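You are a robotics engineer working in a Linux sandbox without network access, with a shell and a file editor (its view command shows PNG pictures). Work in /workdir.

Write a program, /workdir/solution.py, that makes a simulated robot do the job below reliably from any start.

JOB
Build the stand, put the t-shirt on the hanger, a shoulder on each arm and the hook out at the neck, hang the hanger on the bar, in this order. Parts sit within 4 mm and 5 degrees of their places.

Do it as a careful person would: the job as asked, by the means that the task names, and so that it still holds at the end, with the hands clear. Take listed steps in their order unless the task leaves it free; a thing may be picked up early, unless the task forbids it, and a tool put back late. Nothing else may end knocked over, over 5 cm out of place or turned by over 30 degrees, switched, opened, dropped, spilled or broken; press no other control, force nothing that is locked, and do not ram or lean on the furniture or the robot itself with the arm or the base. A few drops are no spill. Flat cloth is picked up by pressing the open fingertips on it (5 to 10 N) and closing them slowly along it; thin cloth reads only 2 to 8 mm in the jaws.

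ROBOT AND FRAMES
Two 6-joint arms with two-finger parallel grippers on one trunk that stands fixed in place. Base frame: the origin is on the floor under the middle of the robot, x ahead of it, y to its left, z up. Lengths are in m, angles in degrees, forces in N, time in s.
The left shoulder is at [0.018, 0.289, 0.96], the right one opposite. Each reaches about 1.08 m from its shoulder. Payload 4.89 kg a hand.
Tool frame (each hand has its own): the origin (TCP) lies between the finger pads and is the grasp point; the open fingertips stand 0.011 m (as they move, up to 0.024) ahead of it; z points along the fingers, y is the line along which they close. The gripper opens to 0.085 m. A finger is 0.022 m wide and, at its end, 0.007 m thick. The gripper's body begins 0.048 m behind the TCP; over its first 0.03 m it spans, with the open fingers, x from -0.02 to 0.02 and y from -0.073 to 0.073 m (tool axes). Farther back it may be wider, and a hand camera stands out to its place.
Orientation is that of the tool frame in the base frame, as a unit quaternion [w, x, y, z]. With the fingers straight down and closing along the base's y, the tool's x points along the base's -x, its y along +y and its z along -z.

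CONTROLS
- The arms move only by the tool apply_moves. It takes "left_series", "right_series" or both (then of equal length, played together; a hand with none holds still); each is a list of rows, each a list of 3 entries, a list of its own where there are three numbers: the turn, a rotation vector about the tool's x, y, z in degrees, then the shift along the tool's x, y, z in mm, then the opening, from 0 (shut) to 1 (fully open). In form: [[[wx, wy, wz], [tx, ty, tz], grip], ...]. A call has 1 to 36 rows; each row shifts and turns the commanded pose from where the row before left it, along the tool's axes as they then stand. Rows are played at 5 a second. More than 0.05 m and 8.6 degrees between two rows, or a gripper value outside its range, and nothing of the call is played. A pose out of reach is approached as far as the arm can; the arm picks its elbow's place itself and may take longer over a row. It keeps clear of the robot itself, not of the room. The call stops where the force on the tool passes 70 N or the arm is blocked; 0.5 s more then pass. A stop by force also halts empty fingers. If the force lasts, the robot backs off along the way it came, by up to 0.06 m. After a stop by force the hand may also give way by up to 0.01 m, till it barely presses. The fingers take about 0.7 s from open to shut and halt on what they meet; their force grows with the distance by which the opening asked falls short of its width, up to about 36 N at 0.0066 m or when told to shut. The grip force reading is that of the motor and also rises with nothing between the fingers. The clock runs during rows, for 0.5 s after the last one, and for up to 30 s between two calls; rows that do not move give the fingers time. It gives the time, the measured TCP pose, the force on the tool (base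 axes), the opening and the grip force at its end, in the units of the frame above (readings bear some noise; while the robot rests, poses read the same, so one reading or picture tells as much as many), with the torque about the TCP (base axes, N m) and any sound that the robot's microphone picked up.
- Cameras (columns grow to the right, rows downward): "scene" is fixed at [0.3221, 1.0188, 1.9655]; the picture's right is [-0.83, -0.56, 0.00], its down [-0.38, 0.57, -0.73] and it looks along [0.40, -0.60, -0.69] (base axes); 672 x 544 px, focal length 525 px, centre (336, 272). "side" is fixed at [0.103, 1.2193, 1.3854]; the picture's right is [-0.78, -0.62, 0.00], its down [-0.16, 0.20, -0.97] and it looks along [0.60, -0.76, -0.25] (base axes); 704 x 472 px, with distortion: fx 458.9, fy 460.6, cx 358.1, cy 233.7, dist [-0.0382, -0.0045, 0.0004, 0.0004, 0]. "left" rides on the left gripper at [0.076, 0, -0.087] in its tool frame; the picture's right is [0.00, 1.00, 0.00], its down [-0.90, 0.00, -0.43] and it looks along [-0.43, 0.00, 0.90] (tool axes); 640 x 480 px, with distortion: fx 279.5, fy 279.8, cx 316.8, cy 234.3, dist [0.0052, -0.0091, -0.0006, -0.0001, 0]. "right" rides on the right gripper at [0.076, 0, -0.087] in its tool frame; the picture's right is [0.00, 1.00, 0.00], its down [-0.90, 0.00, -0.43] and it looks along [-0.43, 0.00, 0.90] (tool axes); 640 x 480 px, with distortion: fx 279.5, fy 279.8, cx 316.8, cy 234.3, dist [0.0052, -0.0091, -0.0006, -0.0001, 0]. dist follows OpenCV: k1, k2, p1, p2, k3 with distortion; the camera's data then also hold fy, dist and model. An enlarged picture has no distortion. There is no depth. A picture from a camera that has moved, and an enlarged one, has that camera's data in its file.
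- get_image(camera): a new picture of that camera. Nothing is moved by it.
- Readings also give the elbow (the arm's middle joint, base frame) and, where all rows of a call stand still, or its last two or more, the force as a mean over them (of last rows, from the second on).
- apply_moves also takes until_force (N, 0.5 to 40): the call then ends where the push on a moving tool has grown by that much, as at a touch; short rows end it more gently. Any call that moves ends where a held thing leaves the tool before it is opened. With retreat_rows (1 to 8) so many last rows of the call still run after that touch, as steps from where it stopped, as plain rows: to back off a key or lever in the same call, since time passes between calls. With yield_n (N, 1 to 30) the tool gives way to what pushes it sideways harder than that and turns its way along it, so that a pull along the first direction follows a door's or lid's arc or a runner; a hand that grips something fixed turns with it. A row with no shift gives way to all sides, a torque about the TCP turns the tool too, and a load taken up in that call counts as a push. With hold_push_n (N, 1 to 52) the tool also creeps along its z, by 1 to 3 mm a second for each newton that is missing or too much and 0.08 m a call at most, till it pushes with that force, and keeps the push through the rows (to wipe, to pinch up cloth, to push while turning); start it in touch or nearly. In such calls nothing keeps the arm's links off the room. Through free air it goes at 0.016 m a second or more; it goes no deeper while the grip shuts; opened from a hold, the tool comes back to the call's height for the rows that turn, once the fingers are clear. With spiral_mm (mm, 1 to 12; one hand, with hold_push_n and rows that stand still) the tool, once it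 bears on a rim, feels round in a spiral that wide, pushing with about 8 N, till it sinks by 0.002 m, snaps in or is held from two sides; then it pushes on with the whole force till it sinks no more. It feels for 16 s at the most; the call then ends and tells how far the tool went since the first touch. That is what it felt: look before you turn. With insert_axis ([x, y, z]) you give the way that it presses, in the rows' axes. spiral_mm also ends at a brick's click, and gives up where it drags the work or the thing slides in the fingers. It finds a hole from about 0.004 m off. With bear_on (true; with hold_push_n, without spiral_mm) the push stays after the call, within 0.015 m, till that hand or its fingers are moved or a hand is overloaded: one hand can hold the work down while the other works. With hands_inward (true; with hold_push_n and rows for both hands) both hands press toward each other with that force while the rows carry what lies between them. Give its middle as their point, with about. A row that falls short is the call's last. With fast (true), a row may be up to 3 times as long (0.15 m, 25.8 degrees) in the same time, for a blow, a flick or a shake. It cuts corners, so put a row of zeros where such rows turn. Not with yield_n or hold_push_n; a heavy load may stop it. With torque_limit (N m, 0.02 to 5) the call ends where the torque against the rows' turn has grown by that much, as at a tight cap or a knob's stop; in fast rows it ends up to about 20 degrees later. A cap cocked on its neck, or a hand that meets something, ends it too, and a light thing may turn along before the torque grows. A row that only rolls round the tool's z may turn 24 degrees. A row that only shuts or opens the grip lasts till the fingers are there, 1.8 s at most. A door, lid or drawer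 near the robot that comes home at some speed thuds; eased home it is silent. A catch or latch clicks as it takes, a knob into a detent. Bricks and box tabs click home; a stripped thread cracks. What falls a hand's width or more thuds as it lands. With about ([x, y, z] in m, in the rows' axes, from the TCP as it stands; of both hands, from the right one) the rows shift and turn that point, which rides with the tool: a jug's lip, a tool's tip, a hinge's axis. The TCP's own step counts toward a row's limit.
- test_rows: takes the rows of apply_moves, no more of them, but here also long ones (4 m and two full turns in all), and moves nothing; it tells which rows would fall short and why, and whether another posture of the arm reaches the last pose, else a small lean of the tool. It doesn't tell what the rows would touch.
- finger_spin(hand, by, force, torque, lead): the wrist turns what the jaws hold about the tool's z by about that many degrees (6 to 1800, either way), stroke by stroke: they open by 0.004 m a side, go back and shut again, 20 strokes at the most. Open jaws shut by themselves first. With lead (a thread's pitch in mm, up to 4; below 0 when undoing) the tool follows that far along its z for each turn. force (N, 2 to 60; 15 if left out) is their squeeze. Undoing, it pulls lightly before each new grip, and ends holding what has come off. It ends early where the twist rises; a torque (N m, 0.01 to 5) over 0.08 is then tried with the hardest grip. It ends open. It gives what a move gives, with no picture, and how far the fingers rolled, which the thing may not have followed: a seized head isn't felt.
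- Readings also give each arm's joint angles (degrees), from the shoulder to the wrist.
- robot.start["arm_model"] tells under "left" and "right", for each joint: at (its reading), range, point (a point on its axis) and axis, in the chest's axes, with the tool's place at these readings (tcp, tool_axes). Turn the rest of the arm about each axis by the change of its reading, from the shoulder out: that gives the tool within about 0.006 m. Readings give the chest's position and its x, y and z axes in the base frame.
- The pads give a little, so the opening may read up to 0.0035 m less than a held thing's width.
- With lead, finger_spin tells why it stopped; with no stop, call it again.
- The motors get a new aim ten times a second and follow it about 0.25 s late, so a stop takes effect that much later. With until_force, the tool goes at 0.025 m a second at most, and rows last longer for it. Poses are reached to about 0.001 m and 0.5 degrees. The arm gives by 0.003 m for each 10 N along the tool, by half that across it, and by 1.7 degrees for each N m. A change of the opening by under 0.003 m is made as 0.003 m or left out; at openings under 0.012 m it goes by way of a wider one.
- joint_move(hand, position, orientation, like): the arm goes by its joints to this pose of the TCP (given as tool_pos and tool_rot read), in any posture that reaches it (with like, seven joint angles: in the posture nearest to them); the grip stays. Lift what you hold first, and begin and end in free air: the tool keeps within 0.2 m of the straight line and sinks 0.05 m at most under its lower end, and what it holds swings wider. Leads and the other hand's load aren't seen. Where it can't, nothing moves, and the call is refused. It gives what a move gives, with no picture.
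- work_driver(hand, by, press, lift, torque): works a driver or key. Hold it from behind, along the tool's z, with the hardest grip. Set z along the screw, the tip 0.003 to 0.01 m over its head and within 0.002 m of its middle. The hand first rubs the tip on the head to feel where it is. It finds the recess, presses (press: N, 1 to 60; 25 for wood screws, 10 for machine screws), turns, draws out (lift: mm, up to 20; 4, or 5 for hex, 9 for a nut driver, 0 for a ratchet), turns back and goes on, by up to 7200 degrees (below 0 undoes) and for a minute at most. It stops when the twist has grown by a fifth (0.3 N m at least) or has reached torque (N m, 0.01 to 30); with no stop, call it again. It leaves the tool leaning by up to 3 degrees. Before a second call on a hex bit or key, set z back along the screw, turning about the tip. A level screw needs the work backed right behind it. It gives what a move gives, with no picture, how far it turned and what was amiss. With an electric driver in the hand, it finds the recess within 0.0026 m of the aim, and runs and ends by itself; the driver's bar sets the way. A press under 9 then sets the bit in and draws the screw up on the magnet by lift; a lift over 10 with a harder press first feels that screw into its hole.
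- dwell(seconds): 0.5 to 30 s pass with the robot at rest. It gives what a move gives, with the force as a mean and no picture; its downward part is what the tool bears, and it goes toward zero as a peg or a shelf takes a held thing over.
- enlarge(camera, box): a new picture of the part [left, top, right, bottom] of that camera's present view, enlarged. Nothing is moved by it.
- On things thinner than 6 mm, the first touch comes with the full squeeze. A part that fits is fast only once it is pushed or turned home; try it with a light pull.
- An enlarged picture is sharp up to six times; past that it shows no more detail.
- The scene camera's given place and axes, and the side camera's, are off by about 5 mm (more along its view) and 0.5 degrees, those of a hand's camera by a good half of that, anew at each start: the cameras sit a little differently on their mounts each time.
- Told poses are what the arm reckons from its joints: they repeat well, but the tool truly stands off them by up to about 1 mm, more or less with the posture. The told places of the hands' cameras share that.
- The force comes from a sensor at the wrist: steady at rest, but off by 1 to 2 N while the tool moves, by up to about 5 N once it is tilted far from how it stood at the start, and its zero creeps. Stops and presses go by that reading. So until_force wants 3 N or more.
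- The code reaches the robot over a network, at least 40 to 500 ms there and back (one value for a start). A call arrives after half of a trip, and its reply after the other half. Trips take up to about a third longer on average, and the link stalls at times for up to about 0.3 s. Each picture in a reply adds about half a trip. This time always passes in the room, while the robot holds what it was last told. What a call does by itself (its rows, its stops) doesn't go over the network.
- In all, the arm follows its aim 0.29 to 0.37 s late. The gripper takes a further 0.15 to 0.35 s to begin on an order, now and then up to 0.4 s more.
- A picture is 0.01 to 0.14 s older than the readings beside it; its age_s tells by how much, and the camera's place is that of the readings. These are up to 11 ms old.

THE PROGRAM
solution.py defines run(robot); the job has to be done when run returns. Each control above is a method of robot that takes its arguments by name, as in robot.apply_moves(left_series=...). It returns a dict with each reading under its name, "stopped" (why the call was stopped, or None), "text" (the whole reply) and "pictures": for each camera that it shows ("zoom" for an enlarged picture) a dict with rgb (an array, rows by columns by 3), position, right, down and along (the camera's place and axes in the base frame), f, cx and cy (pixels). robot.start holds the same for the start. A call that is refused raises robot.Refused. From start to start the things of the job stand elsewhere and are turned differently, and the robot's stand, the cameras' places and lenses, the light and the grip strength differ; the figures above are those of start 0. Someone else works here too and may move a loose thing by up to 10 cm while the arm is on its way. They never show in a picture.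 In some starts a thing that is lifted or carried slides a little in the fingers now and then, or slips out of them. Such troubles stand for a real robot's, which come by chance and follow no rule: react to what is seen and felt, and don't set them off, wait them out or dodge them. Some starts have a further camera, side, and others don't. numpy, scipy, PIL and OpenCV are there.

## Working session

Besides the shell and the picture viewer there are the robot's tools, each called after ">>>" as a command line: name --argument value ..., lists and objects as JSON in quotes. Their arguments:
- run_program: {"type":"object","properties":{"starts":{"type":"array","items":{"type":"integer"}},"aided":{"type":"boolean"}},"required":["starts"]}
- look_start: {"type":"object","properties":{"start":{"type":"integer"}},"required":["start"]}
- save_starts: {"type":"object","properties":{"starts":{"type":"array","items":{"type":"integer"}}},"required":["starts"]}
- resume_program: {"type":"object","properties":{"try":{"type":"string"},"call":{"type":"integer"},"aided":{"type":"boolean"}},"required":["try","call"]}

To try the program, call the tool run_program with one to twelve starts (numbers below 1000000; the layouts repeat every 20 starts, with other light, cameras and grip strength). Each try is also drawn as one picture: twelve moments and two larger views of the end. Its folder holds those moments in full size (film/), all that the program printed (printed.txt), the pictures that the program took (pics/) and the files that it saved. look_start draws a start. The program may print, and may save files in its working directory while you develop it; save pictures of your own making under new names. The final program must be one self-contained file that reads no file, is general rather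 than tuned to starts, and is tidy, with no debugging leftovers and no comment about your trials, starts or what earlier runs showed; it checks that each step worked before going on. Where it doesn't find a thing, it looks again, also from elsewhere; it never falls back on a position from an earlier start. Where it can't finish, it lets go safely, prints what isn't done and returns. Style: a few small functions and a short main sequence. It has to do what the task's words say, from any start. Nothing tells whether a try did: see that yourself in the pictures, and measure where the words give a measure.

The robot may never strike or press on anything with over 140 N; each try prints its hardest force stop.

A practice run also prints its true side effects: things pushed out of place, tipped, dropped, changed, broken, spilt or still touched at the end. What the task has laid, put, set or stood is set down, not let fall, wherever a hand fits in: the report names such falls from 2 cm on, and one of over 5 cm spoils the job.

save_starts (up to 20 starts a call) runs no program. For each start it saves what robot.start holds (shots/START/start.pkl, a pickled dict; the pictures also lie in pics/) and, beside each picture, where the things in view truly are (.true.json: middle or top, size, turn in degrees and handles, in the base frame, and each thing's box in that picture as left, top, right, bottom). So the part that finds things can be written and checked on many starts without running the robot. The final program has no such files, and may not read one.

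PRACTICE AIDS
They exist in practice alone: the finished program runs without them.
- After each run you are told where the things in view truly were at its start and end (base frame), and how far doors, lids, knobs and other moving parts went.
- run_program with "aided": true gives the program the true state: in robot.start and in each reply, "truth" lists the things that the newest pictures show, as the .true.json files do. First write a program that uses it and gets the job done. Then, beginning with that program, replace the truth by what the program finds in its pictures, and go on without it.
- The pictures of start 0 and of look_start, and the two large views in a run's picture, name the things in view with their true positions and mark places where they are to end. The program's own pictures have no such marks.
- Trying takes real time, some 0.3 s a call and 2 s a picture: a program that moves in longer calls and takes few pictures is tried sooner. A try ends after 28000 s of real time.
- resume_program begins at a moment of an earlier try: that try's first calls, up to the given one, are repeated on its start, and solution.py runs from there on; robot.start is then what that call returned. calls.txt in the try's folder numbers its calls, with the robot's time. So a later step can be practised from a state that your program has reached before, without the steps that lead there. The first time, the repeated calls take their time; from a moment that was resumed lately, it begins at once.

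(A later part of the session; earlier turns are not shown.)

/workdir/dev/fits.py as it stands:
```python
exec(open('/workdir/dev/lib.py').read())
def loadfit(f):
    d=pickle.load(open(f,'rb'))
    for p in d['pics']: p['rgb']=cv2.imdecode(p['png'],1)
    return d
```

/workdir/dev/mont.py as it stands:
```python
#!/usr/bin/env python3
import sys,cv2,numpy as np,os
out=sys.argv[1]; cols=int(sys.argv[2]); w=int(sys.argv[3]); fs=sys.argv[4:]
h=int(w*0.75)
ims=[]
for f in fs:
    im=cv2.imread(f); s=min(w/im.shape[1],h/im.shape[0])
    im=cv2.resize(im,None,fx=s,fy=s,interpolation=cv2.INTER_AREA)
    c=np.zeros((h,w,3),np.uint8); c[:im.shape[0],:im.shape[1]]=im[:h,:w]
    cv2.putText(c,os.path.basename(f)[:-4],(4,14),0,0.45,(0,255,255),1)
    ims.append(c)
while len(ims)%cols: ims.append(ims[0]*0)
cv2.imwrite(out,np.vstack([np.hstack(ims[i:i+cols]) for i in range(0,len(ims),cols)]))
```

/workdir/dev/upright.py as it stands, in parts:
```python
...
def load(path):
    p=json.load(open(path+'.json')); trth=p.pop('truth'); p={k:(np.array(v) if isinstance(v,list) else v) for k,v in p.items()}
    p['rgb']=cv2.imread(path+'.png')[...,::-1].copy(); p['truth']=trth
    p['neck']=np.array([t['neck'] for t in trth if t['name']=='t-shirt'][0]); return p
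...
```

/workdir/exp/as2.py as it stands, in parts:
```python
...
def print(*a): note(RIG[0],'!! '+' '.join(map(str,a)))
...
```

```bash
cd /workdir; cat src/a_core.py src/b_kin.py src/c_cam.py src/d_plan.py
```

```text
from contextlib import contextmanager
from itertools import chain as iter_chain, product

import numpy as np
import cv2
from scipy import ndimage, optimize
from scipy.spatial.distance import cdist
from scipy.spatial.transform import Rotation

HANDS = ('left', 'right')
OTHER = {'left': 'right', 'right': 'left'}
SIDE = {'left': 1, 'right': -1}
X, Y, Z = np.eye(3)
SPAN = 0.085


class Failed(Exception):
    """A step did not work."""


def unit(v):
    return np.asarray(v, float) / np.linalg.norm(v)


def turn(axis, degrees):
    return Rotation.from_rotvec(unit(axis) * np.radians(degrees)).as_matrix()


def frame(p, R=np.eye(3)):
    T = np.eye(4)
    T[:3, :3], T[:3, 3] = R, p
    return T


def aim(p, along, camera_side):
    """Tool pose at p with the fingers along `along` and the camera toward `camera_side`."""
    z = unit(along)
    y = unit(np.cross(z, camera_side))
    return frame(p, np.column_stack([np.cross(y, z), y, z]))


def tool(p, yaw=0.0, lean=0.0, roll=0.0):
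    """Tool pose: fingers down, leaned by `lean` toward the heading `yaw`, rolled about themselves."""
    return frame(p, turn(Z, yaw) @ turn(Y, 180 - lean) @ turn(Z, roll))


def shifted(T, d):
    return frame(T[:3, 3] + d, T[:3, :3])


def heading(degrees):
    return np.array([np.cos(np.radians(degrees)), np.sin(np.radians(degrees)), 0.0])


def yaw_of(v):
    return float(np.degrees(np.arctan2(v[1], v[0])))


def wrap(degrees, period=360):
    return (degrees + period / 2) % period - period / 2


def angle_between(A, B):
    return float(np.degrees(Rotation.from_matrix(A[:3, :3].T @ B[:3, :3]).magnitude()))


def blend(A, B, s):
    w = Rotation.from_matrix(A[:3, :3].T @ B[:3, :3]).as_rotvec()
    return frame(A[:3, 3] + s * (B[:3, 3] - A[:3, 3]), A[:3, :3] @ Rotation.from_rotvec(w * s).as_matrix())


def steps_between(A, B, step, swing):
    return max(1, int(np.ceil(max(np.linalg.norm(B[:3, 3] - A[:3, 3]) / step, angle_between(A, B) / swing))))


def choose(options, rate, trouble):
    """The first option that rates well, else the best one that is possible at all."""
    best, top = None, 0
    for option in options:
        score = rate(option)
        if score >= 0.7:
            return option
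        if score > top:
            best, top = option, score
    if not top:
        raise Failed(trouble)
    return best


def rows_of(start, poses, grip):
    rows = []
    for k, T in enumerate(poses):
        D = np.linalg.inv(start) @ T
        rows.append([np.degrees(Rotation.from_matrix(D[:3, :3]).as_rotvec()).tolist(), (D[:3, 3] * 1000).tolist(),
                     float(grip[k] if np.ndim(grip) else grip)])
        start = T
    return rows


class Rig:
    """The robot, its last readings and what it knows of the things round it."""

    def __init__(self, robot):
        self.robot = robot
        self.now = dict(robot.start)
        self.fixed = {}
        self.loose = []
        self.held = dict.fromkeys(HANDS)
        self.sockets = {}
        self.mounts = {h: np.zeros(3) for h in HANDS}
        self.grip = {h: (1.0 if self.now[h + '_finger_gap'] > 0.08 else 0.0 if self.now[h + '_grip_force'] > 5 else self.now[h + '_finger_gap'] / SPAN) for h in HANDS}

    def call(self, name, **args):
        reply = getattr(self.robot, name)(**args)
        self.now.update(reply)
        return reply

    def pose(self, hand):
        w, x, y, z = self.now[hand + '_tool_rot']
        return frame(self.now[hand + '_tool_pos'], Rotation.from_quat([x, y, z, w]).as_matrix())

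    def gap(self, hand):
        return self.now[hand + '_finger_gap']

    def force(self, hand):
        return np.array(self.now[hand + '_force'])

    def torque(self, hand):
        return np.array(self.now[hand + '_torque'])

    def joints(self, hand):
        return np.delete(np.array(self.now[hand + '_joint angles']), 2)

    def play(self, paths, grips=None, **options):
        """Plays equally long lists of poses; returns why it was stopped, or None."""
        self.grip.update(grips or {})
        rows = {h: rows_of(self.pose(h), path, self.grip[h]) for h, path in paths.items()}
        for h in paths:
            self.grip[h] = rows[h][-1][2]
        count = len(next(iter(rows.values())))
        for k in range(0, count, 36):
            reply = self.call('apply_moves', **{h + '_series': r[k:k + 36] for h, r in rows.items()}, **options)
            if reply['stopped']:
                return reply['stopped']
        return None

    def move(self, step=0.04, swing=8.0, rest=0, grips=None, options=None, **goals):
        """Straight moves through one pose or a list of poses for each hand named."""
        goals = {h: (g if isinstance(g, list) else [g]) for h, g in goals.items()}
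        at = {h: self.pose(h) for h in goals}
        paths = {h: [] for h in goals}
        for k in range(len(next(iter(goals.values())))):
            n = max(steps_between(at[h], goals[h][k], step, swing) for h in goals)
            for h in goals:
                paths[h] += [blend(at[h], goals[h][k], (i + 1) / n) for i in range(n)]
                at[h] = goals[h][k]
        for h in goals:
            paths[h] += [at[h]] * rest
        return self.play(paths, grips, **(options or {}))

    def go(self, hand, goal, **args):
        return self.move(**{hand: goal}, **args)

    def jaws(self, hand, opening, rows=3):
        self.play({hand: [self.pose(hand)] * rows}, {hand: opening})
        return self.gap(hand)

    def picture(self, camera, box=None):
        """A picture, with the camera's place corrected and a mask of what the robot doesn't hide."""
        if box is None:
            pic = self.call('get_image', camera=camera)['pictures'][camera]
        else:
            pic = self.call('enlarge', camera=camera, box=[int(v) for v in box])['pictures']['zoom']
        pic = {key: np.array(value) if isinstance(value, list) else value for key, value in pic.items()}
        balls = [arm_balls(h, self.joints(h), self.gap(h), NOTHING) for h in HANDS if h != camera]
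        if camera in HANDS:
            pic['position'] = pic['position'] + self.pose(camera)[:3, :3] @ self.mounts[camera]
            balls.append(carried(self.pose(camera), np.vstack([HAND_BALLS[[2, 5, 6, 7]], finger_balls(self.gap(camera))])))
        return dict(pic, clear=clear_of(pic, np.vstack(balls)))


# ---------------------------------------------------------------- the arms

SHOULDER = np.array([0.06, 0.42, 0.96])
UPPER, FORE, OFFSET, WRIST, HAND_LENGTH = 0.425, 0.392, 0.134, 0.1, 0.242
TOOL_AT_ZERO = np.array([[-1.0, 0, 0], [0, 0, -1], [0, -1, 0]])
LIMITS = np.array([[-170, 170], [-95, 112], [2, 164], [-66, 273], [-170, 170], [-175, 175]], float)
MIRROR = np.diag([1.0, -1, 1, 1])


def rot(k, degrees):
    c, s = np.cos(np.radians(degrees)), np.sin(np.radians(degrees))
    i, j = (k + 1) % 3, (k + 2) % 3
    R = np.eye(3)
    R[i, i], R[i, j], R[j, i], R[j, j] = c, -s, s, c
    return R


def links(hand, q):
    """Tool pose and the corner points of the arm for six joint angles."""
    R1 = rot(2, -q[0])
    R2 = R1 @ rot(1, q[1])
    R3 = R2 @ rot(1, q[2])
    R4 = R3 @ rot(1, -q[3])
    R = R4 @ rot(0, q[4]) @ rot(1, q[5]) @ TOOL_AT_ZERO
    out = R1[:, 1]
    elbow = SHOULDER + UPPER * R2[:, 2]
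    fore = elbow + FORE * R3[:, 2]
    knee = fore - OFFSET * out
    wrist = knee + WRIST * R4[:, 0]
    T = frame(wrist + HAND_LENGTH * R[:, 2], R)
    points = np.array([SHOULDER - 0.138 * out, elbow - 0.138 * out, elbow - 0.007 * out, fore - 0.007 * out, knee, wrist])
    return (T, points) if hand == 'left' else (MIRROR @ T @ MIRROR, points * [1, -1, 1])


def joints_for(hand, T, flip=1):
    """Joint angles that reach T with the elbow up, or None; `flip` picks the wrist's side."""
    T = T if hand == 'left' else MIRROR @ T @ MIRROR
    w = T[:3, 3] - HAND_LENGTH * T[:3, 2] - SHOULDER
    radius = np.hypot(w[0], w[1])
    if radius < OFFSET + 0.01:
        return None
    swing = np.degrees(np.arctan2(w[1], w[0]) + np.arcsin(OFFSET / radius))
    R1 = rot(2, -swing)
    w, R = R1 @ w, R1 @ T[:3, :3] @ TOOL_AT_ZERO.T
    q5 = flip * np.degrees(np.arccos(np.clip(R[1, 1], -1, 1)))
    pitch = np.arctan2(flip * R[0, 1], flip * R[2, 1])
    q6 = np.degrees(np.arctan2(flip * R[1, 0], -flip * R[1, 2]))
    x, z = w[0] - WRIST * np.cos(pitch), w[2] + WRIST * np.sin(pitch)
    c = (x * x + z * z - UPPER ** 2 - FORE ** 2) / (2 * UPPER * FORE)
    if abs(c) > 1:
        return None
    q3 = np.arccos(c)
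    q2 = np.arctan2(x, z) - np.arctan2(FORE * np.sin(q3), UPPER + FORE * np.cos(q3))
    q4 = wrap(np.degrees(q2 + q3 - pitch) - 103.5) + 103.5
    return np.array([-swing, np.degrees(q2), np.degrees(q3), q4, q5, q6])


def slack(q):
    """How far, in degrees, a posture is from the joints' ends, the stretched elbow and lined-up axes."""
    if q is None:
        return -100.0
    ahead = np.sin(np.radians([q[1], q[1] + q[2], 90 + q[1] + q[2] - q[3]])) @ [UPPER, FORE, WRIST]
    return float(min(*(q - LIMITS[:, 0]), *(LIMITS[:, 1] - q), q[2] - 12, abs(q[4]) - 15, 165 - abs(q[4]), 400 * (ahead - 0.08)))


# ---------------------------------------------------------------- cameras

LENS = np.array([0.076, 0.0, -0.087])


def axes_of(pic):
    return np.array([pic['right'], pic['down'], pic['along']], float)


def lens_of(pic):
    K = np.array([[pic['f'], 0, pic['cx']], [0, pic.get('fy', pic['f']), pic['cy']], [0, 0, 1.0]])
    return K, np.array(pic.get('dist', np.zeros(5)), float)


def project(pic, points):
    """Pixel coordinates (pixel centres at whole numbers) of points in the base frame."""
    c = (np.asarray(points, float) - pic['position']) @ axes_of(pic).T
    K, (k1, k2, p1, p2, k3) = lens_of(pic)
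    depth = np.maximum(c[..., 2], 1e-4)
    x, y = c[..., 0] / depth, c[..., 1] / depth
    r2 = np.minimum(x * x + y * y, 3.0)
    gain = 1 + r2 * (k1 + r2 * (k2 + r2 * k3))
    u = x * gain + 2 * p1 * x * y + p2 * (r2 + 2 * x * x)
    v = y * gain + p1 * (r2 + 2 * y * y) + 2 * p2 * x * y
    return np.stack([K[0, 0] * u + K[0, 2], K[1, 1] * v + K[1, 2]], -1) - 0.5


def rays(pic, pixels):
    pixels = np.asarray(pixels, float)
    flat = cv2.undistortPoints(pixels.reshape(-1, 1, 2) + 0.5, *lens_of(pic)).reshape(-1, 2)
    d = np.column_stack([flat, np.ones(len(flat))]) @ axes_of(pic)
    return (d / np.linalg.norm(d, axis=1, keepdims=True)).reshape(pixels.shape[:-1] + (3,))


def on_level(pic, pixels, z):
    d = rays(pic, pixels)
    return pic['position'] + d * ((z - pic['position'][2]) / d[..., 2:])


def camera_at(rig, hand, T):
    R = T[:3, :3]
    return dict(rig.robot.start['pictures'][hand], position=T[:3, 3] + R @ LENS, right=R @ Y,
                down=R @ [-0.903, 0, -0.43], along=R @ [-0.43, 0, 0.903])


def in_view(pic, point):
    """Whether a hand camera shows a point, and not behind the gripper's body."""
    u, v = project(pic, point)
    return bool(25 < u < 615 and 25 < v < 350)


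def zoom_on(rig, camera, point, size):
    """Enlarged picture of a field `size` metres wide round a point."""
    pic = camera_at(rig, camera, rig.pose(camera)) if camera in HANDS else rig.robot.start['pictures'][camera]
    full = np.array(pic['rgb'].shape[1::-1])
    half = full / 2 * np.clip(size * pic['f'] / np.linalg.norm(point - pic['position']) / full[0], 1 / 6, 1)
    middle = np.clip(project(pic, point), half, full - half)
    return rig.picture(camera, np.round(np.r_[middle - half, middle + half]))


def sighting(target, distance, yaw, lean, roll=0, off=5):
    """Tool pose whose camera sees a target along a heading and lean, `off` degrees aside of the fingers' line."""
    R = tool(target, yaw, lean, roll)[:3, :3]
    return frame(target - distance * R[:, 2] - R @ turn(Y, off) @ LENS, R @ turn(Y, off))


def clear_of(pic, balls):
    """1 where none of the balls covers the picture."""
    mask = np.ones(pic['rgb'].shape[:2], np.float32)
    for ball in balls:
        towards = ball[:3] - pic['position']
        if towards @ pic['along'] > ball[3]:
            rim = project(pic, ball[:3] + (ball[3] + 0.003) * spokes(towards, 12))
            cv2.fillConvexPoly(mask, np.clip(rim, -9999, 9999).astype(np.int32), 0)
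    return mask


# ---------------------------------------------------------------- keeping clear

TABLE = 0.72
ARM_BALLS = ((0, 1, 7, 0.06), (1, 2, 2, 0.065), (2, 3, 8, 0.045), (3, 4, 3, 0.078), (4, 5, 3, 0.055))
HAND_BALLS = np.array([[0, 0, -0.19, 0.045], [0, 0, -0.145, 0.045], [0, 0, -0.105, 0.04], [0.081, 0, -0.098, 0.033],
                       [0.05, 0, -0.125, 0.03], [0, 0, -0.068, 0.022], [0, 0.036, -0.07, 0.024], [0, -0.036, -0.07, 0.024],
                       [0, 0.058, -0.068, 0.016], [0, -0.058, -0.068, 0.016], [-0.034, 0, -0.098, 0.027]])
TRUNK = np.array([[0, y, z, 0.17] for y in (-0.2, 0, 0.2) for z in (0.75, 0.9)])
NOTHING = np.zeros((0, 4))


def chain(a, b, radius, count=None):
    """Balls (x, y, z, radius) along a line."""
    count = count or int(np.linalg.norm(np.subtract(b, a)) / 0.015) + 2
    return np.column_stack([np.linspace(a, b, count), np.full(count, radius)])


def carried(T, balls):
    return np.column_stack([balls[:, :3] @ T[:3, :3].T + T[:3, 3], balls[:, 3]])


def finger_balls(gap):
    return np.array([[0, s * (gap / 2 + y), z, r] for s in (1, -1)
                     for y, z, r in ((0.003, 0.008, 0.011), (0.005, -0.012, 0.012), (0.015, -0.038, 0.016))])


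def arm_balls(hand, q, gap, load):
    T, p = links(hand, q)
    own = carried(T, np.vstack([HAND_BALLS, finger_balls(gap), load]))
    return np.vstack([chain(p[a], p[b], r, n) for a, b, n, r in ARM_BALLS] + [own])


def distances(balls, others):
    """For each ball, the free distance to the nearest of the others."""
    if not len(others):
        return np.ones(len(balls))
    return (cdist(balls[:, :3], others[:, :3]) - others[:, 3]).min(1) - balls[:, 3]


def load_of(rig, hand):
    return rig.held[hand].balls() if rig.held[hand] else NOTHING


def outward(hand, point):
    """The heading from a shoulder to a point."""
    return yaw_of(point - SHOULDER * [1, SIDE[hand], 1])


class Room:
    """What one arm has to keep clear of: the table, the things on it and the other arm."""

    def __init__(self, rig, hand, gap=None, load=None, beside=None, without=()):
        other = OTHER[hand]
        self.hand = hand
        self.gap = rig.gap(hand) if gap is None else gap
        self.load = load_of(rig, hand) if load is None else load
        self.things = np.vstack([NOTHING] + [balls for name, balls in rig.fixed.items() if name not in without]
                                + [part.balls() for part in rig.loose if part not in without])
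        self.arm = arm_balls(other, rig.joints(other), rig.gap(other), load_of(rig, other)) if beside is None else beside

    def clearances(self, q):
        balls = arm_balls(self.hand, q, self.gap, self.load)
        return np.array([balls[:, 2] - balls[:, 3] - TABLE, distances(balls, self.things), distances(balls, self.arm),
                         np.r_[np.ones(12), distances(balls[12:], TRUNK)]])

    def ease(self, *poses):
        """1 where all poses are reached with room to spare, below 0 where one is not reached or collides."""
        worst = 1.0
        for T in poses:
            q = joints_for(self.hand, T)
            worst = min(worst, slack(q) / 15)
            if worst < 0:
                break
            worst = min(worst, (self.clearances(q).min(1) / [0.003, 0.005, 0.008, 0.03]).min())
        return worst


def route(room, start, goal):
    """Joint angles along a free way between two postures."""
    need = np.minimum(np.array([[0.11], [0.035], [0.05], [0.04]]), np.minimum(room.clearances(start), room.clearances(goal)))
    need -= np.clip(need / 4, 0.002, 0.01)
    least = min(slack(start), slack(goal), 1) - 1

    def between(a, b):
        return np.linspace(a, b, int(np.abs(b - a).max() / 1.5) + 2)[1:]

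    def free(a, b):
        way = between(a, b)
        return all(slack(q) > least and (room.clearances(q) > need).all() for q in np.vstack([way[::-6], way]))

    random = np.random.default_rng(0)
    low, high = LIMITS[:, 0] + 5, LIMITS[:, 1] - 5
    low[2], low[4], high[4] = 15, 25, 155
    trees = [[start]], [[goal]]
    for attempt in range(1500):
        mine, theirs = trees[attempt % 2], trees[1 - attempt % 2]
        branch = mine[random.integers(len(mine)) if attempt > 200 else 0]
        if attempt:
            via = branch[-1] + random.uniform(0, 0.7) * (theirs[0][0] - branch[-1])
            via = np.clip(via + random.normal(size=6) * min(4 + attempt / 6, 25), low, high)
            if not free(branch[-1], via):
                continue
            branch = branch + [via]
            mine.append(branch)
        for meeting in sorted(theirs, key=lambda b: np.abs(b[-1] - branch[-1]).sum())[:2]:
            if free(branch[-1], meeting[-1]):
                corners = (branch + meeting[::-1])[::-1 if attempt % 2 else 1]
                return np.vstack([between(a, b) for a, b in zip(corners, corners[1:])])
    raise Failed(f'the {room.hand} arm has no free way')


def travel(rig, hand, goal, opening=None, rest=0):
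    """Brings a hand to a pose by a way that keeps clear of everything known."""
    end = joints_for(hand, goal)
    room = Room(rig, hand, gap=None if opening is None else max(rig.gap(hand), opening * SPAN))
    if slack(end) < -8 or room.clearances(end)[:3].min() < -0.03:
        raise Failed(f'the {hand} hand cannot reach {goal[:3, 3].round(2)}')
    poses = [links(hand, q)[0] for q in route(room, joints_for(hand, rig.pose(hand)), end)]
    path = [rig.pose(hand)]
    for T, following in zip(poses, poses[1:]):
        if steps_between(path[-1], following, 0.049, 8.5) > 1:
            path.append(T)
    stop = rig.go(hand, path[1:] + [goal], step=0.049, swing=8.5, rest=rest, grips=None if opening is None else {hand: opening})
    if stop or np.linalg.norm(rig.pose(hand)[:3, 3] - goal[:3, 3]) > 0.01:
        raise Failed(f'the {hand} hand did not get there: {stop}')


def park(rig, hand):
    home = tool([0.5, 0.5 * SIDE[hand], 1.12], 0, 20)
    if rig.held[hand] and rig.held[hand].kind == 'bar':
        home = frame([0.62, 0.45 * SIDE[hand], 1.3], rig.pose(hand)[:3, :3])
    if np.linalg.norm(rig.pose(hand)[:3, 3] - home[:3, 3]) > 0.02:
        travel(rig, hand, home)
```

```bash
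cd /workdir; cat exp/dev.py exp/as2.py dev/vf.py dev/g.sh; python3 dev/vf.py 025_start20 4 400 54 55 56 57 62 63 64 65
```

```text
import time, json
np.set_printoptions(precision=4, suppress=True, linewidth=200)
def truth(rig,name): return [t for t in rig.now.get('truth',[]) if t['name']==name]
def note(rig,m):
    with open('log.txt','a') as f: f.write(f"[{time.strftime('%H:%M:%S')} t={rig.now['clock']}] {m}\n")
def keep(rig,name,pic):
    cv2.imwrite(name+'.png',np.ascontiguousarray(pic['rgb'][...,::-1]))
    d={k:(np.asarray(v).tolist() if not isinstance(v,str) else v) for k,v in pic.items() if k not in ('rgb','clear')}
    d['tools']=[rig.pose(h).tolist() for h in HANDS]; d['truth']=rig.now.get('truth'); d['gaps']=[rig.gap(h) for h in HANDS]; d['held']=rig.held['left'] and rig.held['left'].pose.tolist()
    json.dump(d,open(name+'.json','w'))
def layout(rig):
    b=[t for t in rig.robot.start['truth'] if t['name']=='rail base'][0]['centre']
    L=[(.857,.092),(.846,-.191),(.882,-.073),(.856,.036),(.903,.053),(.908,-.017),(.947,-.068),(.906,-.087),(.899,-.039),(.915,-.058),(.913,-.038),(.901,-.022),(.888,.003),(.927,-.067),(.897,.083),(.926,-.033),(.915,.01),(.91,-.022),(.916,-.052),(.939,-.061)]
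    return int(np.argmin(np.linalg.norm(np.array(L)-b[:2],axis=1)))
EDGE=[.464,.468,.568,.528,.52,.524,.568,.552,.528,.572,.508,.528,.536,.56,.524,.524,.512,.524,.512,.57]
def looking(target, distance, yaw, lean, roll=0, up=0):
    """tool pose whose camera has the target `up` degrees above its axis"""
    T=tool([0,0,0],yaw,lean,roll); a=np.radians(25.5+up)
    T[:3,3]=np.array(target)-T[:3,:3]@(LENS+distance*np.array([-np.sin(a),0,np.cos(a)]))
    return T
NAMES={'joiner':'tube joiner','hook':'side hook','head':'post head','knob':'end knob','tube':'steel tube','bar':'top bar','hanger':'hanger'}
MID={'joiner':[0,0,.038],'hook':[.025,0,.0115],'head':[0,0,.036],'knob':[0,0,.016],'tube':[0,0,.1675],'bar':[0,0,.008],'hanger':[0,0,-.024]}
import pickle
COUNT=[0]; RIG=[]; FITS=[]
def mm(v,d=0): return ','.join(f'{x:.{d}f}' for x in np.ravel(v)*1000)
def nearest(rig,kind,T):
    c=placed(T,MID[kind]); ts=truth(rig,NAMES[kind])
    if not ts: return 'unseen'
    t=min(ts,key=lambda t:np.linalg.norm(c-t['centre'])); return f"[{mm(c-t['centre'])}] y{t['yaw']:.0f} t{t['tilt']}"
_ef=edge_fit
def edge_fit(pic,T,solids,shifts,turns=(),trust=0.01):
    pics=[pic]; s,R=_ef(pic,T,solids,shifts,turns,trust); rig=RIG[0]; COUNT[0]+=1
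    if 'DRY' not in globals(): pickle.dump(dict(pics=[{**{k:v for k,v in p.items() if k not in('rgb','clear')},'png':cv2.imencode('.jpg',p['rgb'],[1,96])[1]} for p in pics],T=T,solids=solids,shifts=shifts,turns=turns,R=R,score=s,truth=rig.now.get('truth'),
            tools=[rig.pose(h) for h in HANDS],held={h:p and (p.kind,p.pose) for h,p in rig.held.items()}),open(f'fit{COUNT[0]:03d}.pkl','wb'))
    FITS.append((f'#{COUNT[0]}:' if not FITS else '')+f'{s*100:.0f}')
    if len(solids)==4 and len(turns): note(rig,f"  hook yaw {yaw_of(R[:3,0]):.1f} want {yaw_of(T[:3,0]):.1f} {nearest(rig,'hook',R)}")
    return s,R
_note=note
def note(rig,m): _note(rig,m+' '+' '.join(FITS)); FITS.clear()
_cp=compare
def compare(rig,hand,post,joint,end,views=2):
    m,e=_cp(rig,hand,post,joint,end,views); note(rig,f'  mouth [{mm(m-on_post(rig,post,joint.mouth),1)}] end [{mm((e-end)[:3,3],1)}] {angle_between(e,end):.1f}deg'); return m,e
_in=inspect
def inspect(rig,hand,part):
    r=_in(rig,hand,part)
    if not any(np.linalg.norm(p.middle-part.middle)<0.025 for p in r):
        note(rig,f'  not at its place: {part.kind} {nearest(rig,part.kind,part.pose)} found {len(r)}'); keep(rig,f"miss{rig.now['clock']:.0f}",zoom_on(rig,hand,part.middle,0.9 if part.kind in LONG else 0.18))
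    return r
_pk=pick
def pick(rig,hand,part,P,G):
    m=f'pick {hand} {part.kind} {part.score:.2f} err {nearest(rig,part.kind,part.pose)}'
    try: _pk(rig,hand,part,P,G)
    finally: note(rig,m+f' gap {rig.gap(hand)}')
_fi=feel_in
def feel_in(place,depth=0.01,force=4):
    rig=RIG[0]; hs=[]; t0=rig.torque('left')
    def pl(o,**how):
        h=place(o,**how)
        if 'options' in how: hs.append(h)
        return h
    try: return _fi(pl,depth,force)
    finally: note(rig,f"  pecks {mm(hs,1)}"+(f" dT {rig.torque('left')-t0}" if depth==0.007 else ''))
_lg=let_go
def let_go(rig,hand,away=None):
    if rig.held[hand] and away is None: FITS.append(f"home z {held_pose(rig,hand)[2,3]:.4f} F {rig.force(hand)}")
    _lg(rig,hand,away)
_po=press_on
def press_on(rig,hand,goal):
    z=rig.pose(hand)[2,3]; f=rig.force(hand); r=_po(rig,hand,goal); note(rig,f"  press {r} went {(z-rig.pose(hand)[2,3])*1000:.1f} F {rig.force(hand)-f}"); return r
_mo=mount
def mount(rig,hand,joint):
    _mo(rig,hand,joint)
    if 'truth' in rig.now: rig.picture('scene')
    note(rig,f'== {hand} {joint.kind} '+nearest(rig,joint.kind,frame(on_post(rig,hand,joint.seat),turn(Z,90*SIDE[hand]))))
_ca=calibrate
def calibrate(rig,hand): _ca(rig,hand); note(rig,f"cal {mm(rig.mounts[hand],1)}")
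_tr=travel
def travel(rig,hand,goal,opening=None,rest=0):
    try: _tr(rig,hand,goal,opening,rest)
    except Failed:
        note(rig,f"travel {hand} to {goal[:3,3]} {joints_for(hand,goal)} at {rig.joints(hand)}: {rig.now.get('text','')[:300]!r}"); raise
def print(*a): note(RIG[0],'!! '+' '.join(map(str,a)))
_Rig=Rig
class Rig(_Rig):
    def __init__(s,robot): _Rig.__init__(s,robot); RIG[:]=[s]
    def call(s,name,**a):
        r=_Rig.call(s,name,**a)
        if r.get('stopped') and 'until_force' not in a or 'heard' in r.get('text',''): note(s,f"   stop {str(r.get('stopped'))[:110]} {[l for l in r['text'].splitlines() if 'heard' in l]}")
        return r
def assembly_test(rig):
    try: build_stand(rig)
    except Failed as e: print('GAVE UP',e)
    for h in HANDS: park(rig,h)
    rig.picture('scene'); note(rig,'end '+' '.join(f"{t['name'].split()[-1]}[{mm(t['centre'])}]y{t['yaw']:.0f}t{t['tilt']}" for t in rig.now.get('truth',[]) if t['centre'][2]>1.1 or t['name']=='rail base'))
def run(robot): assembly_test(Rig(robot))
exec(open('/workdir/dev/fits.py').read())
run=sys.argv[1]; ims=[]
for n in sys.argv[4:]:
    d=loadfit(f'/workdir/runs/{run}/fit{int(n):03d}.pkl')
    for p in d['pics']:
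        im=overlay(p,d['T'],d['solids'],(255,0,0)); im=overlay(p,d['R'],d['solids'],(0,255,0),im)
        cv2.putText(im,n,(10,40),0,1.2,(255,255,0),2); ims.append(im)
sheet(ims,int(sys.argv[2]),int(sys.argv[3]))
#!/bin/bash
# montage with gamma: g.sh cols width files -> /tmp/m1.png
python3 /workdir/dev/mont.py /tmp/m1.png "$@"
python3 -c "
import cv2,numpy as np
im=cv2.imread('/tmp/m1.png'); cv2.imwrite('/tmp/m1.png',(255*(im/255.)**0.6).astype(np.uint8))"
```

View /tmp/m1.png

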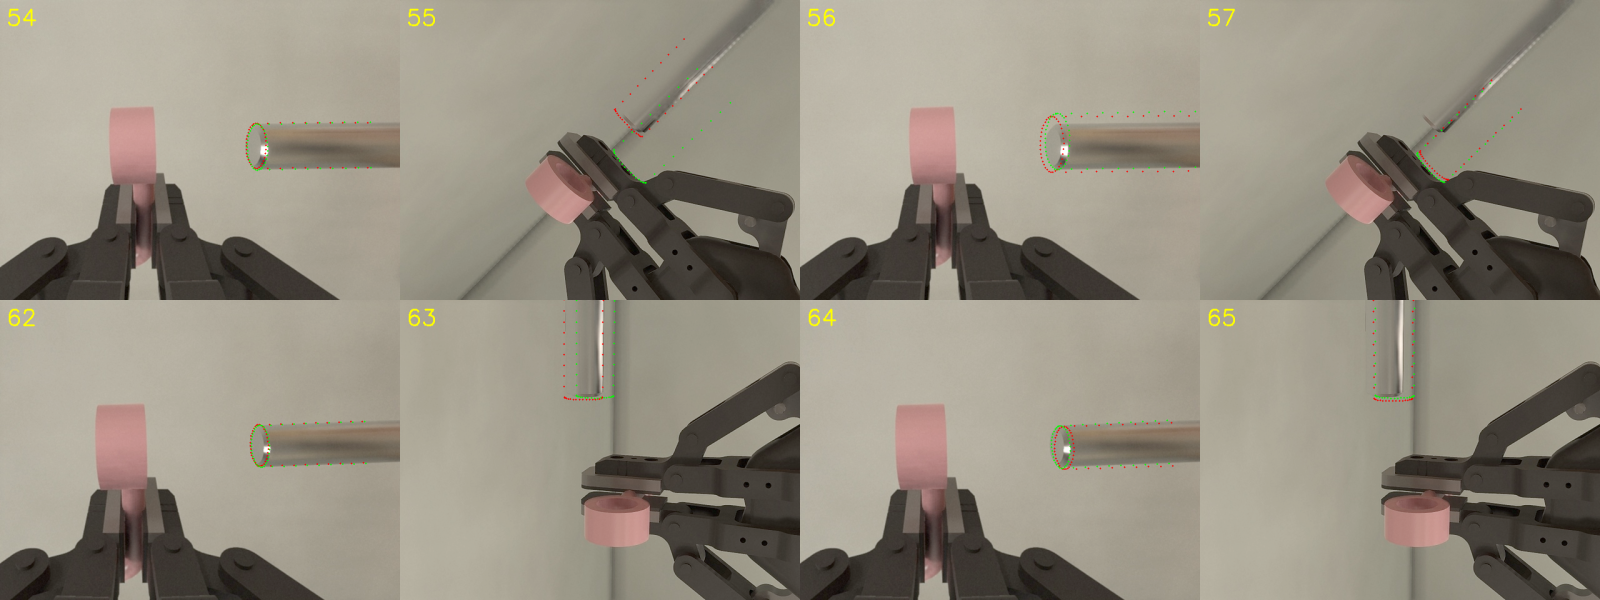

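```bash
cd /workdir; python3 - <<'E'
import pickle,glob,numpy as np
for f in sorted(glob.glob('shots/*/start.pkl'),key=lambda s:int(s.split('/')[1])):
    d=pickle.load(open(f,'rb')); p=d['pictures']
    print(f.split('/')[1],np.round(p['scene']['position'],2),p['scene']['rgb'].shape,round(p['scene']['f']), np.round(p['side']['position'],2) if 'side' in p else None)
E
ls runs/025_start24 | grep -v fit | head -30; ls runs/025_start24/film; tail -30 runs/025_start24/calls.txt | cut -c1-200
```

```text
0 [0.32 1.02 1.97] (544, 672, 3) 525 [0.1  1.22 1.39]
1 [-0.07 -1.19  2.13] (544, 672, 3) 640 [0.12 0.96 1.48]
2 [0.29 0.99 1.78] (544, 672, 3) 540 [0.67 1.24 1.35]
3 [0.18 0.85 2.04] (544, 672, 3) 577 [-0.15 -0.87  1.34]
4 [0.51 0.85 2.17] (544, 672, 3) 553 [-0.18 -0.75  1.5 ]
5 [ 0.36 -0.07  2.33] (544, 672, 3) 628 [-0.19 -1.65  1.68]
6 [ 0.4  -0.17  2.3 ] (544, 672, 3) 621 [0.66 1.22 1.33]
7 [0.39 1.01 2.28] (544, 672, 3) 706 [0.1  0.89 1.63]
8 [0.52 0.3  2.34] (544, 672, 3) 566 [0.54 1.25 1.33]
9 [0.37 1.01 1.79] (544, 672, 3) 534 [-0.   -0.96  1.59]
10 [ 0.41 -0.42  2.33] (544, 672, 3) 616 [0.09 1.07 1.37]
11 [ 0.46 -0.84  1.95] (544, 672, 3) 436 [-0.12 -0.77  1.46]
12 [ 0.33 -0.18  2.34] (544, 672, 3) 692 [-0.07 -1.29  1.68]
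13 [ 0.3  -0.06  2.31] (544, 672, 3) 641 [0.27 1.02 1.65]
14 [0.33 1.05 1.92] (544, 672, 3) 528 [0.03 1.57 1.44]
15 [0.3  0.87 1.92] (544, 672, 3) 522 [-0.09 -0.88  1.46]
16 [ 0.36 -0.6   2.19] (544, 672, 3) 526 [-0.12 -0.82  1.57]
17 [0.35 0.86 2.05] (544, 672, 3) 523 [0.29 1.18 1.53]
18 [ 0.38 -0.09  2.32] (544, 672, 3) 652 [-0.16 -1.2   1.61]
19 [0.17 1.09 2.11] (544, 672, 3) 693 [0.53 1.1  1.61]
20 [0.5  0.9  2.14] (544, 672, 3) 536 [-0.15  1.39  1.69]
21 [ 0.39 -0.86  2.15] (544, 672, 3) 527 [0.4  1.09 1.36]
24 [0.43 0.89 2.13] (544, 672, 3) 547 [-0.19 -1.23  1.48]
26 [ 0.54 -0.29  2.31] (544, 672, 3) 609 [0.83 1.21 1.38]
46 [ 0.4  -0.13  2.3 ] (544, 672, 3) 632 [-0.29 -1.01  1.69]
59 [0.56 0.33 2.31] (544, 672, 3) 545 [0.45 1.11 1.51]
73 [0.18 0.77 1.94] (544, 672, 3) 549 [ 0.08 -1.01  1.54]
99 [ 0.48 -0.34  2.3 ] (544, 672, 3) 589 [-0.15 -0.79  1.44]
calls.txt
film
film.png
log.txt
miss769.json
miss769.png
pics
printed.txt
solution.py
00_0s.png
01_41s.png
02_91s.png
03_144s.png
04_196s.png
05_266s.png
06_359s.png
07_490s.png
08_618s.png
09_689s.png
10_801s.png
11_913s.png
338 841.6 s apply_moves
339 844.4 s apply_moves
340 846.1 s apply_moves
341 847.6 s apply_moves
342 851.7 s apply_moves
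343 856.2 s apply_moves
344 856.5 s enlarge
345 858.5 s apply_moves
346 862.8 s apply_moves
347 865.1 s apply_moves
348 867.0 s apply_moves
349 872.7 s apply_moves
350 874.4 s apply_moves
351 874.6 s enlarge
352 880.3 s apply_moves
353 880.5 s enlarge
354 882.6 s apply_moves
355 887.9 s apply_moves
356 889.6 s apply_moves
357 892.3 s apply_moves
358 893.6 s apply_moves
359 898.7 s apply_moves
360 901.4 s apply_moves
361 902.9 s apply_moves
362 904.4 s apply_moves
363 907.0 s apply_moves
364 908.4 s apply_moves
365 909.7 s apply_moves
366 911.1 s apply_moves
367 912.6 s apply_moves
```

```bash
cd /workdir; python3 dev/vf.py 025_start24 4 400 101 102 105 106; cp /tmp/m1.png /tmp/m2.png; dev/g.sh 2 800 runs/025_start24/film/10_801s.png runs/025_start24/film/11_913s.png; grep -a "t=904.4\] travel" runs/025_start24/log.txt | cut -c1-600; grep -a "t=904.4\]    stop" runs/025_start24/log.txt; tail -1 runs/025_start24/log.txt | cut -c1-500
```

```text
[09:35:12 t=904.4] travel left to [0.6778 0.214  0.8578] [  6.9481  32.5608  89.9731 117.6337  90.9953 -11.4537] at [ -2.9  16.4  77.4 182.6  76.7   1.7]: 'clock: 904.4\nleft_tool_pos: [0.8174, 0.268, 1.437]\nleft_tool_rot: [0.696, 0.053, 0.712, -0.075]\nleft_force: [8.0, 0.0, 9.8]\nleft_torque: [-0.44, -0.13, 0.08]\nleft_finger_gap: 0.0775\nleft_grip_force: 1.1\nleft_joint angles: [-2.9, 16.4, 0.0, 77.4, 182.6, 76.7, 1.7]\nleft_elbow: [0.181, 0.4189, 1.368]\nr' 
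[09:35:12 t=904.4]    stop stopped in row 3 (left hand): the force on the tool passed its limit at 89 N (the readings are from after the  [] home z 1.4316 F [ 3.2 -0.2 24.1]
[09:35:42 t=912.6] travel left to [0.5  0.5  1.12] [-34.0945 -19.9377 115.9385 112.774   78.9467 -32.4599] at [ -2.2   4.8  71.8 129.3  72.4  15.2]: 'clock: 912.6\nleft_tool_pos: [0.7286, 0.2385, 1.4144]\nleft_tool_rot: [0.42, -0.066, 0.886, -0.187]\nleft_force: [6.9, -0.5, 11.3]\nleft_torque: [-0.31, 0.4, 0.2]\nleft_finger_gap: 0.0857\nleft_grip_force: 0.3\nleft_joint angles: [-2.2, 4.8, 0.0, 71.8, 129.3, 72.4, 15.2]\nleft_elbow: [0.0961, 0.4141, 1.384]' 
```

View /tmp/m1.png

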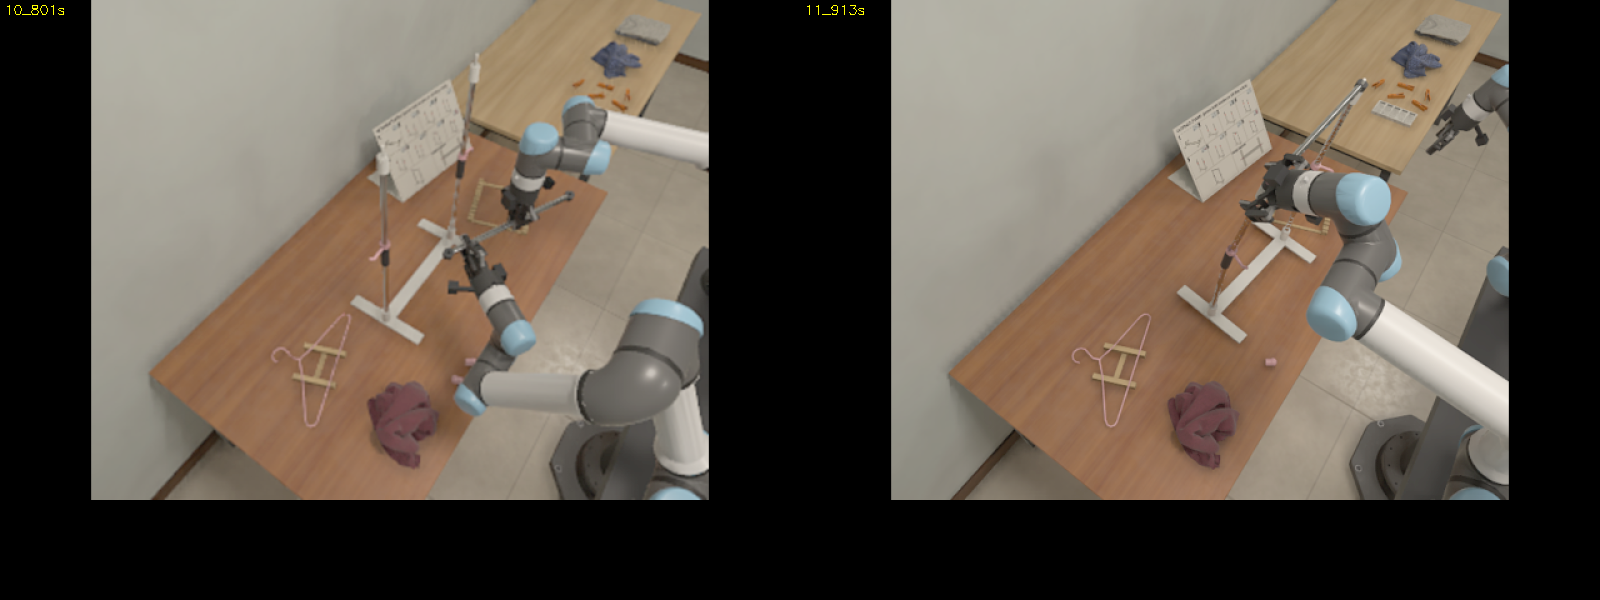

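View /tmp/m2.png

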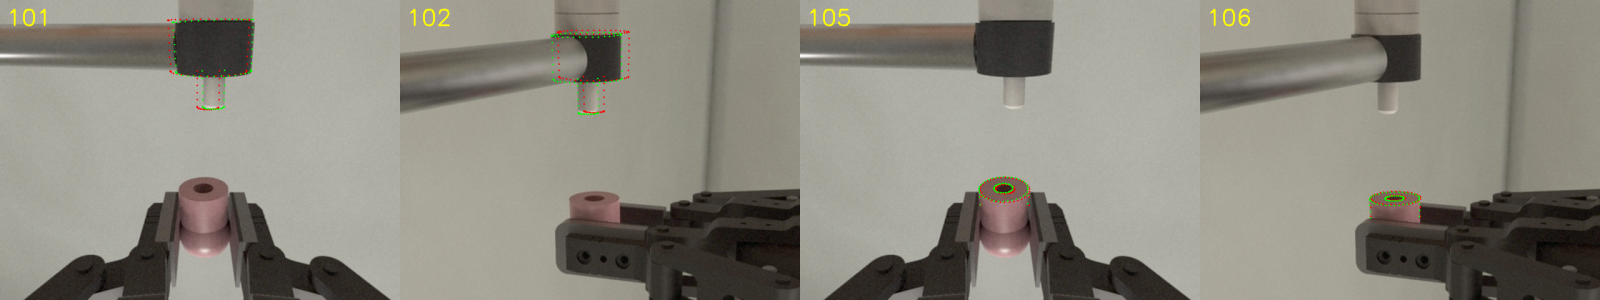

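```bash
cd /workdir; python3 -c "
import cv2
im=cv2.imread('runs/025_start24/film.png'); print(im.shape)
h=im.shape[0]; cv2.imwrite('/tmp/m1.png',im[int(h*0.55):])"; ls runs/025_start24/pics | tail -8
```

```text
(1000, 1280, 3)
375_zoom.json
375_zoom.png
391_zoom.json
391_zoom.png
398_zoom.json
398_zoom.png
400_zoom.json
400_zoom.png
```

View /tmp/m1.png

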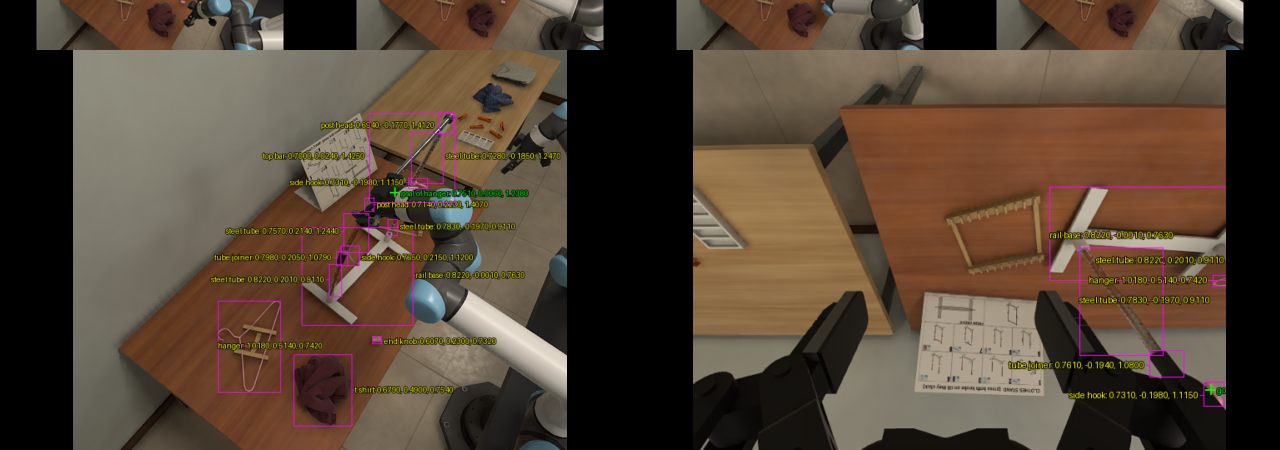

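```bash
cd /workdir; python3 dev/vf.py 025_start26 3 540 21 25 26 22 41 42
```

```text
(no output)
```

View /tmp/m1.png

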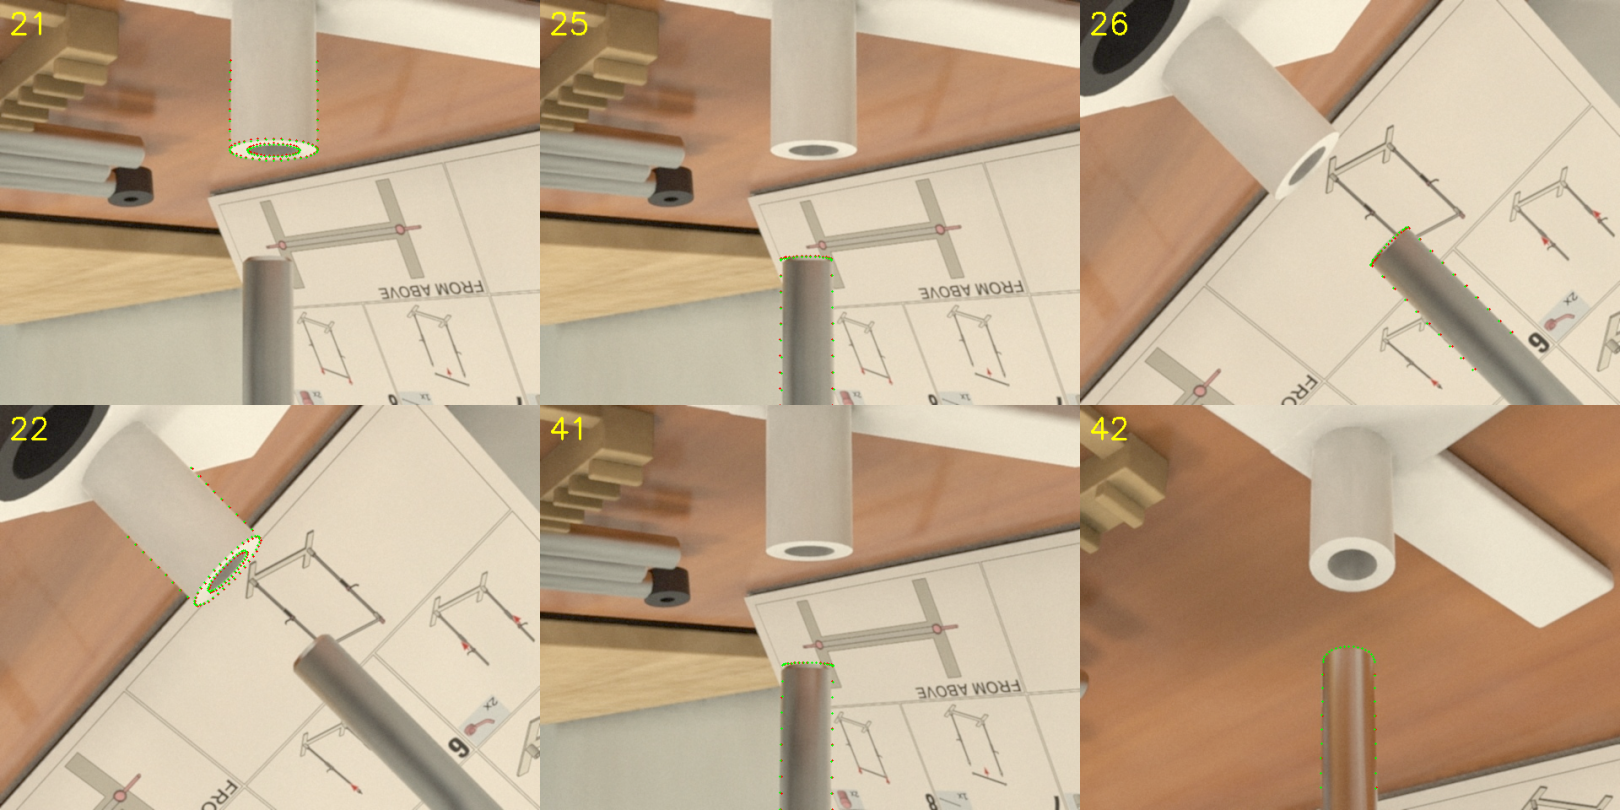

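```bash
cd /workdir; sed -n 48,75p runs/025_start26/calls.txt | tr '\n' ';'; ls runs/025_start26/film; python3 - <<'E'
import pickle,numpy as np
np.set_printoptions(precision=4,suppress=True)
for n in (19,27,35,43):
    d=pickle.load(open(f'/workdir/runs/025_start26/fit{n:03d}.pkl','rb'))
    T=d['tools'][1]; k,P=d['held']['right']; print(n,T[:3,3],T[:3,2],(T@P)[:3,2],(T@P)[:3,3]); print([ (t['name'],t['centre'],t['yaw'],t['tilt']) for t in d['truth'] if t['name'] in('rail base',) or t['name']=='steel tube' and t['centre'][2]>0.9])
E
```

```text
48 109.5 s get_image;49 113.5 s apply_moves;50 117.8 s apply_moves;51 118.1 s enlarge;52 123.2 s apply_moves;53 127.7 s apply_moves;54 129.5 s apply_moves;55 131.6 s apply_moves;56 136.3 s apply_moves;57 138.2 s apply_moves;58 144.1 s apply_moves;59 144.3 s enlarge;60 148.2 s apply_moves;61 148.5 s enlarge;62 150.4 s apply_moves;63 156.2 s apply_moves;64 158.0 s apply_moves;65 161.6 s apply_moves;66 163.7 s apply_moves;67 165.7 s apply_moves;68 167.4 s apply_moves;69 170.9 s apply_moves;70 173.3 s apply_moves;71 174.9 s apply_moves;72 176.1 s apply_moves;73 178.0 s apply_moves;74 182.9 s apply_moves;75 183.3 s enlarge;00_0s.png
01_21s.png
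02_51s.png
03_70s.png
04_87s.png
05_109s.png
06_136s.png
07_175s.png
08_208s.png
09_253s.png
10_318s.png
11_340s.png
19 [ 0.959  -0.265   0.9439] [ 0.8484  0.1478 -0.5083] [0.0042 0.0048 1.    ] [ 0.9615 -0.2657  0.8173]
[('rail base', [0.947, -0.068, 0.751], -85.0, 0), ('steel tube', [0.962, -0.265, 0.985], -90.0, 180)]
27 [ 0.9598 -0.2656  0.9454] [ 0.8602  0.1443 -0.4891] [ 0.0011 -0.0022  1.    ] [ 0.9637 -0.2656  0.817 ]
[('rail base', [0.947, -0.068, 0.751], -85.0, 0), ('steel tube', [0.962, -0.265, 0.987], -90.0, 178)]
35 [ 0.9579 -0.2646  0.945 ] [ 0.8683  0.1323 -0.478 ] [0.0002 0.0017 1.    ] [ 0.9635 -0.267   0.817 ]
[('rail base', [0.947, -0.068, 0.751], -85.0, 0), ('steel tube', [0.96, -0.263, 0.987], -91.0, 177)]
43 [ 0.958  -0.263   0.9447] [ 0.8625  0.1311 -0.4888] [-0.001  -0.0002  1.    ] [ 0.9629 -0.2666  0.8162]
[('rail base', [0.947, -0.068, 0.751], -85.0, 0), ('steel tube', [0.961, -0.261, 0.986], -91.0, 178)]
```

```bash
cd /workdir; grep -n -E "^[0-9]+ (49|5[0-4])[0-9]\." runs/025_start24/calls.txt | grep -v apply | tr '\n' ';'; ls runs/025_start24/pics/*.png | sed 's/.*\///' | tr '\n' ' '
```

```text
198:198 492.1 s enlarge;201:201 495.9 s get_image;203:203 500.5 s enlarge;209:209 515.0 s get_image;211:211 517.7 s get_image;214:214 523.2 s get_image;216:216 527.0 s get_image;219:219 535.3 s enlarge;000_left.png 000_right.png 000_scene.png 000_side.png 002_zoom.png 004_zoom.png 008_left.png 011_left.png 015_right.png 017_right.png 022_zoom.png 042_zoom.png 044_zoom.png 056_scene.png 060_zoom.png 070_zoom.png 073_zoom.png 085_scene.png 088_zoom.png 097_zoom.png 099_zoom.png 110_scene.png 113_zoom.png 121_zoom.png 124_zoom.png 134_scene.png 136_zoom.png 154_zoom.png 156_zoom.png 166_scene.png 169_zoom.png 178_zoom.png 180_zoom.png 190_scene.png 193_zoom.png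 207_zoom.png 222_zoom.png 224_zoom.png 236_zoom.png 239_scene.png 241_zoom.png 247_left.png 249_left.png 253_right.png 255_right.png 258_zoom.png 273_zoom.png 275_zoom.png 286_zoom.png 290_scene.png 292_zoom.png 307_zoom.png 309_zoom.png 319_scene.png 321_zoom.png 336_zoom.png 338_zoom.png 347_scene.png 349_zoom.png 351_zoom.png 352_zoom.png 354_zoom.png 368_zoom.png 371_zoom.png 373_zoom.png 375_zoom.png 391_zoom.png 398_zoom.png 400_zoom.png 
```

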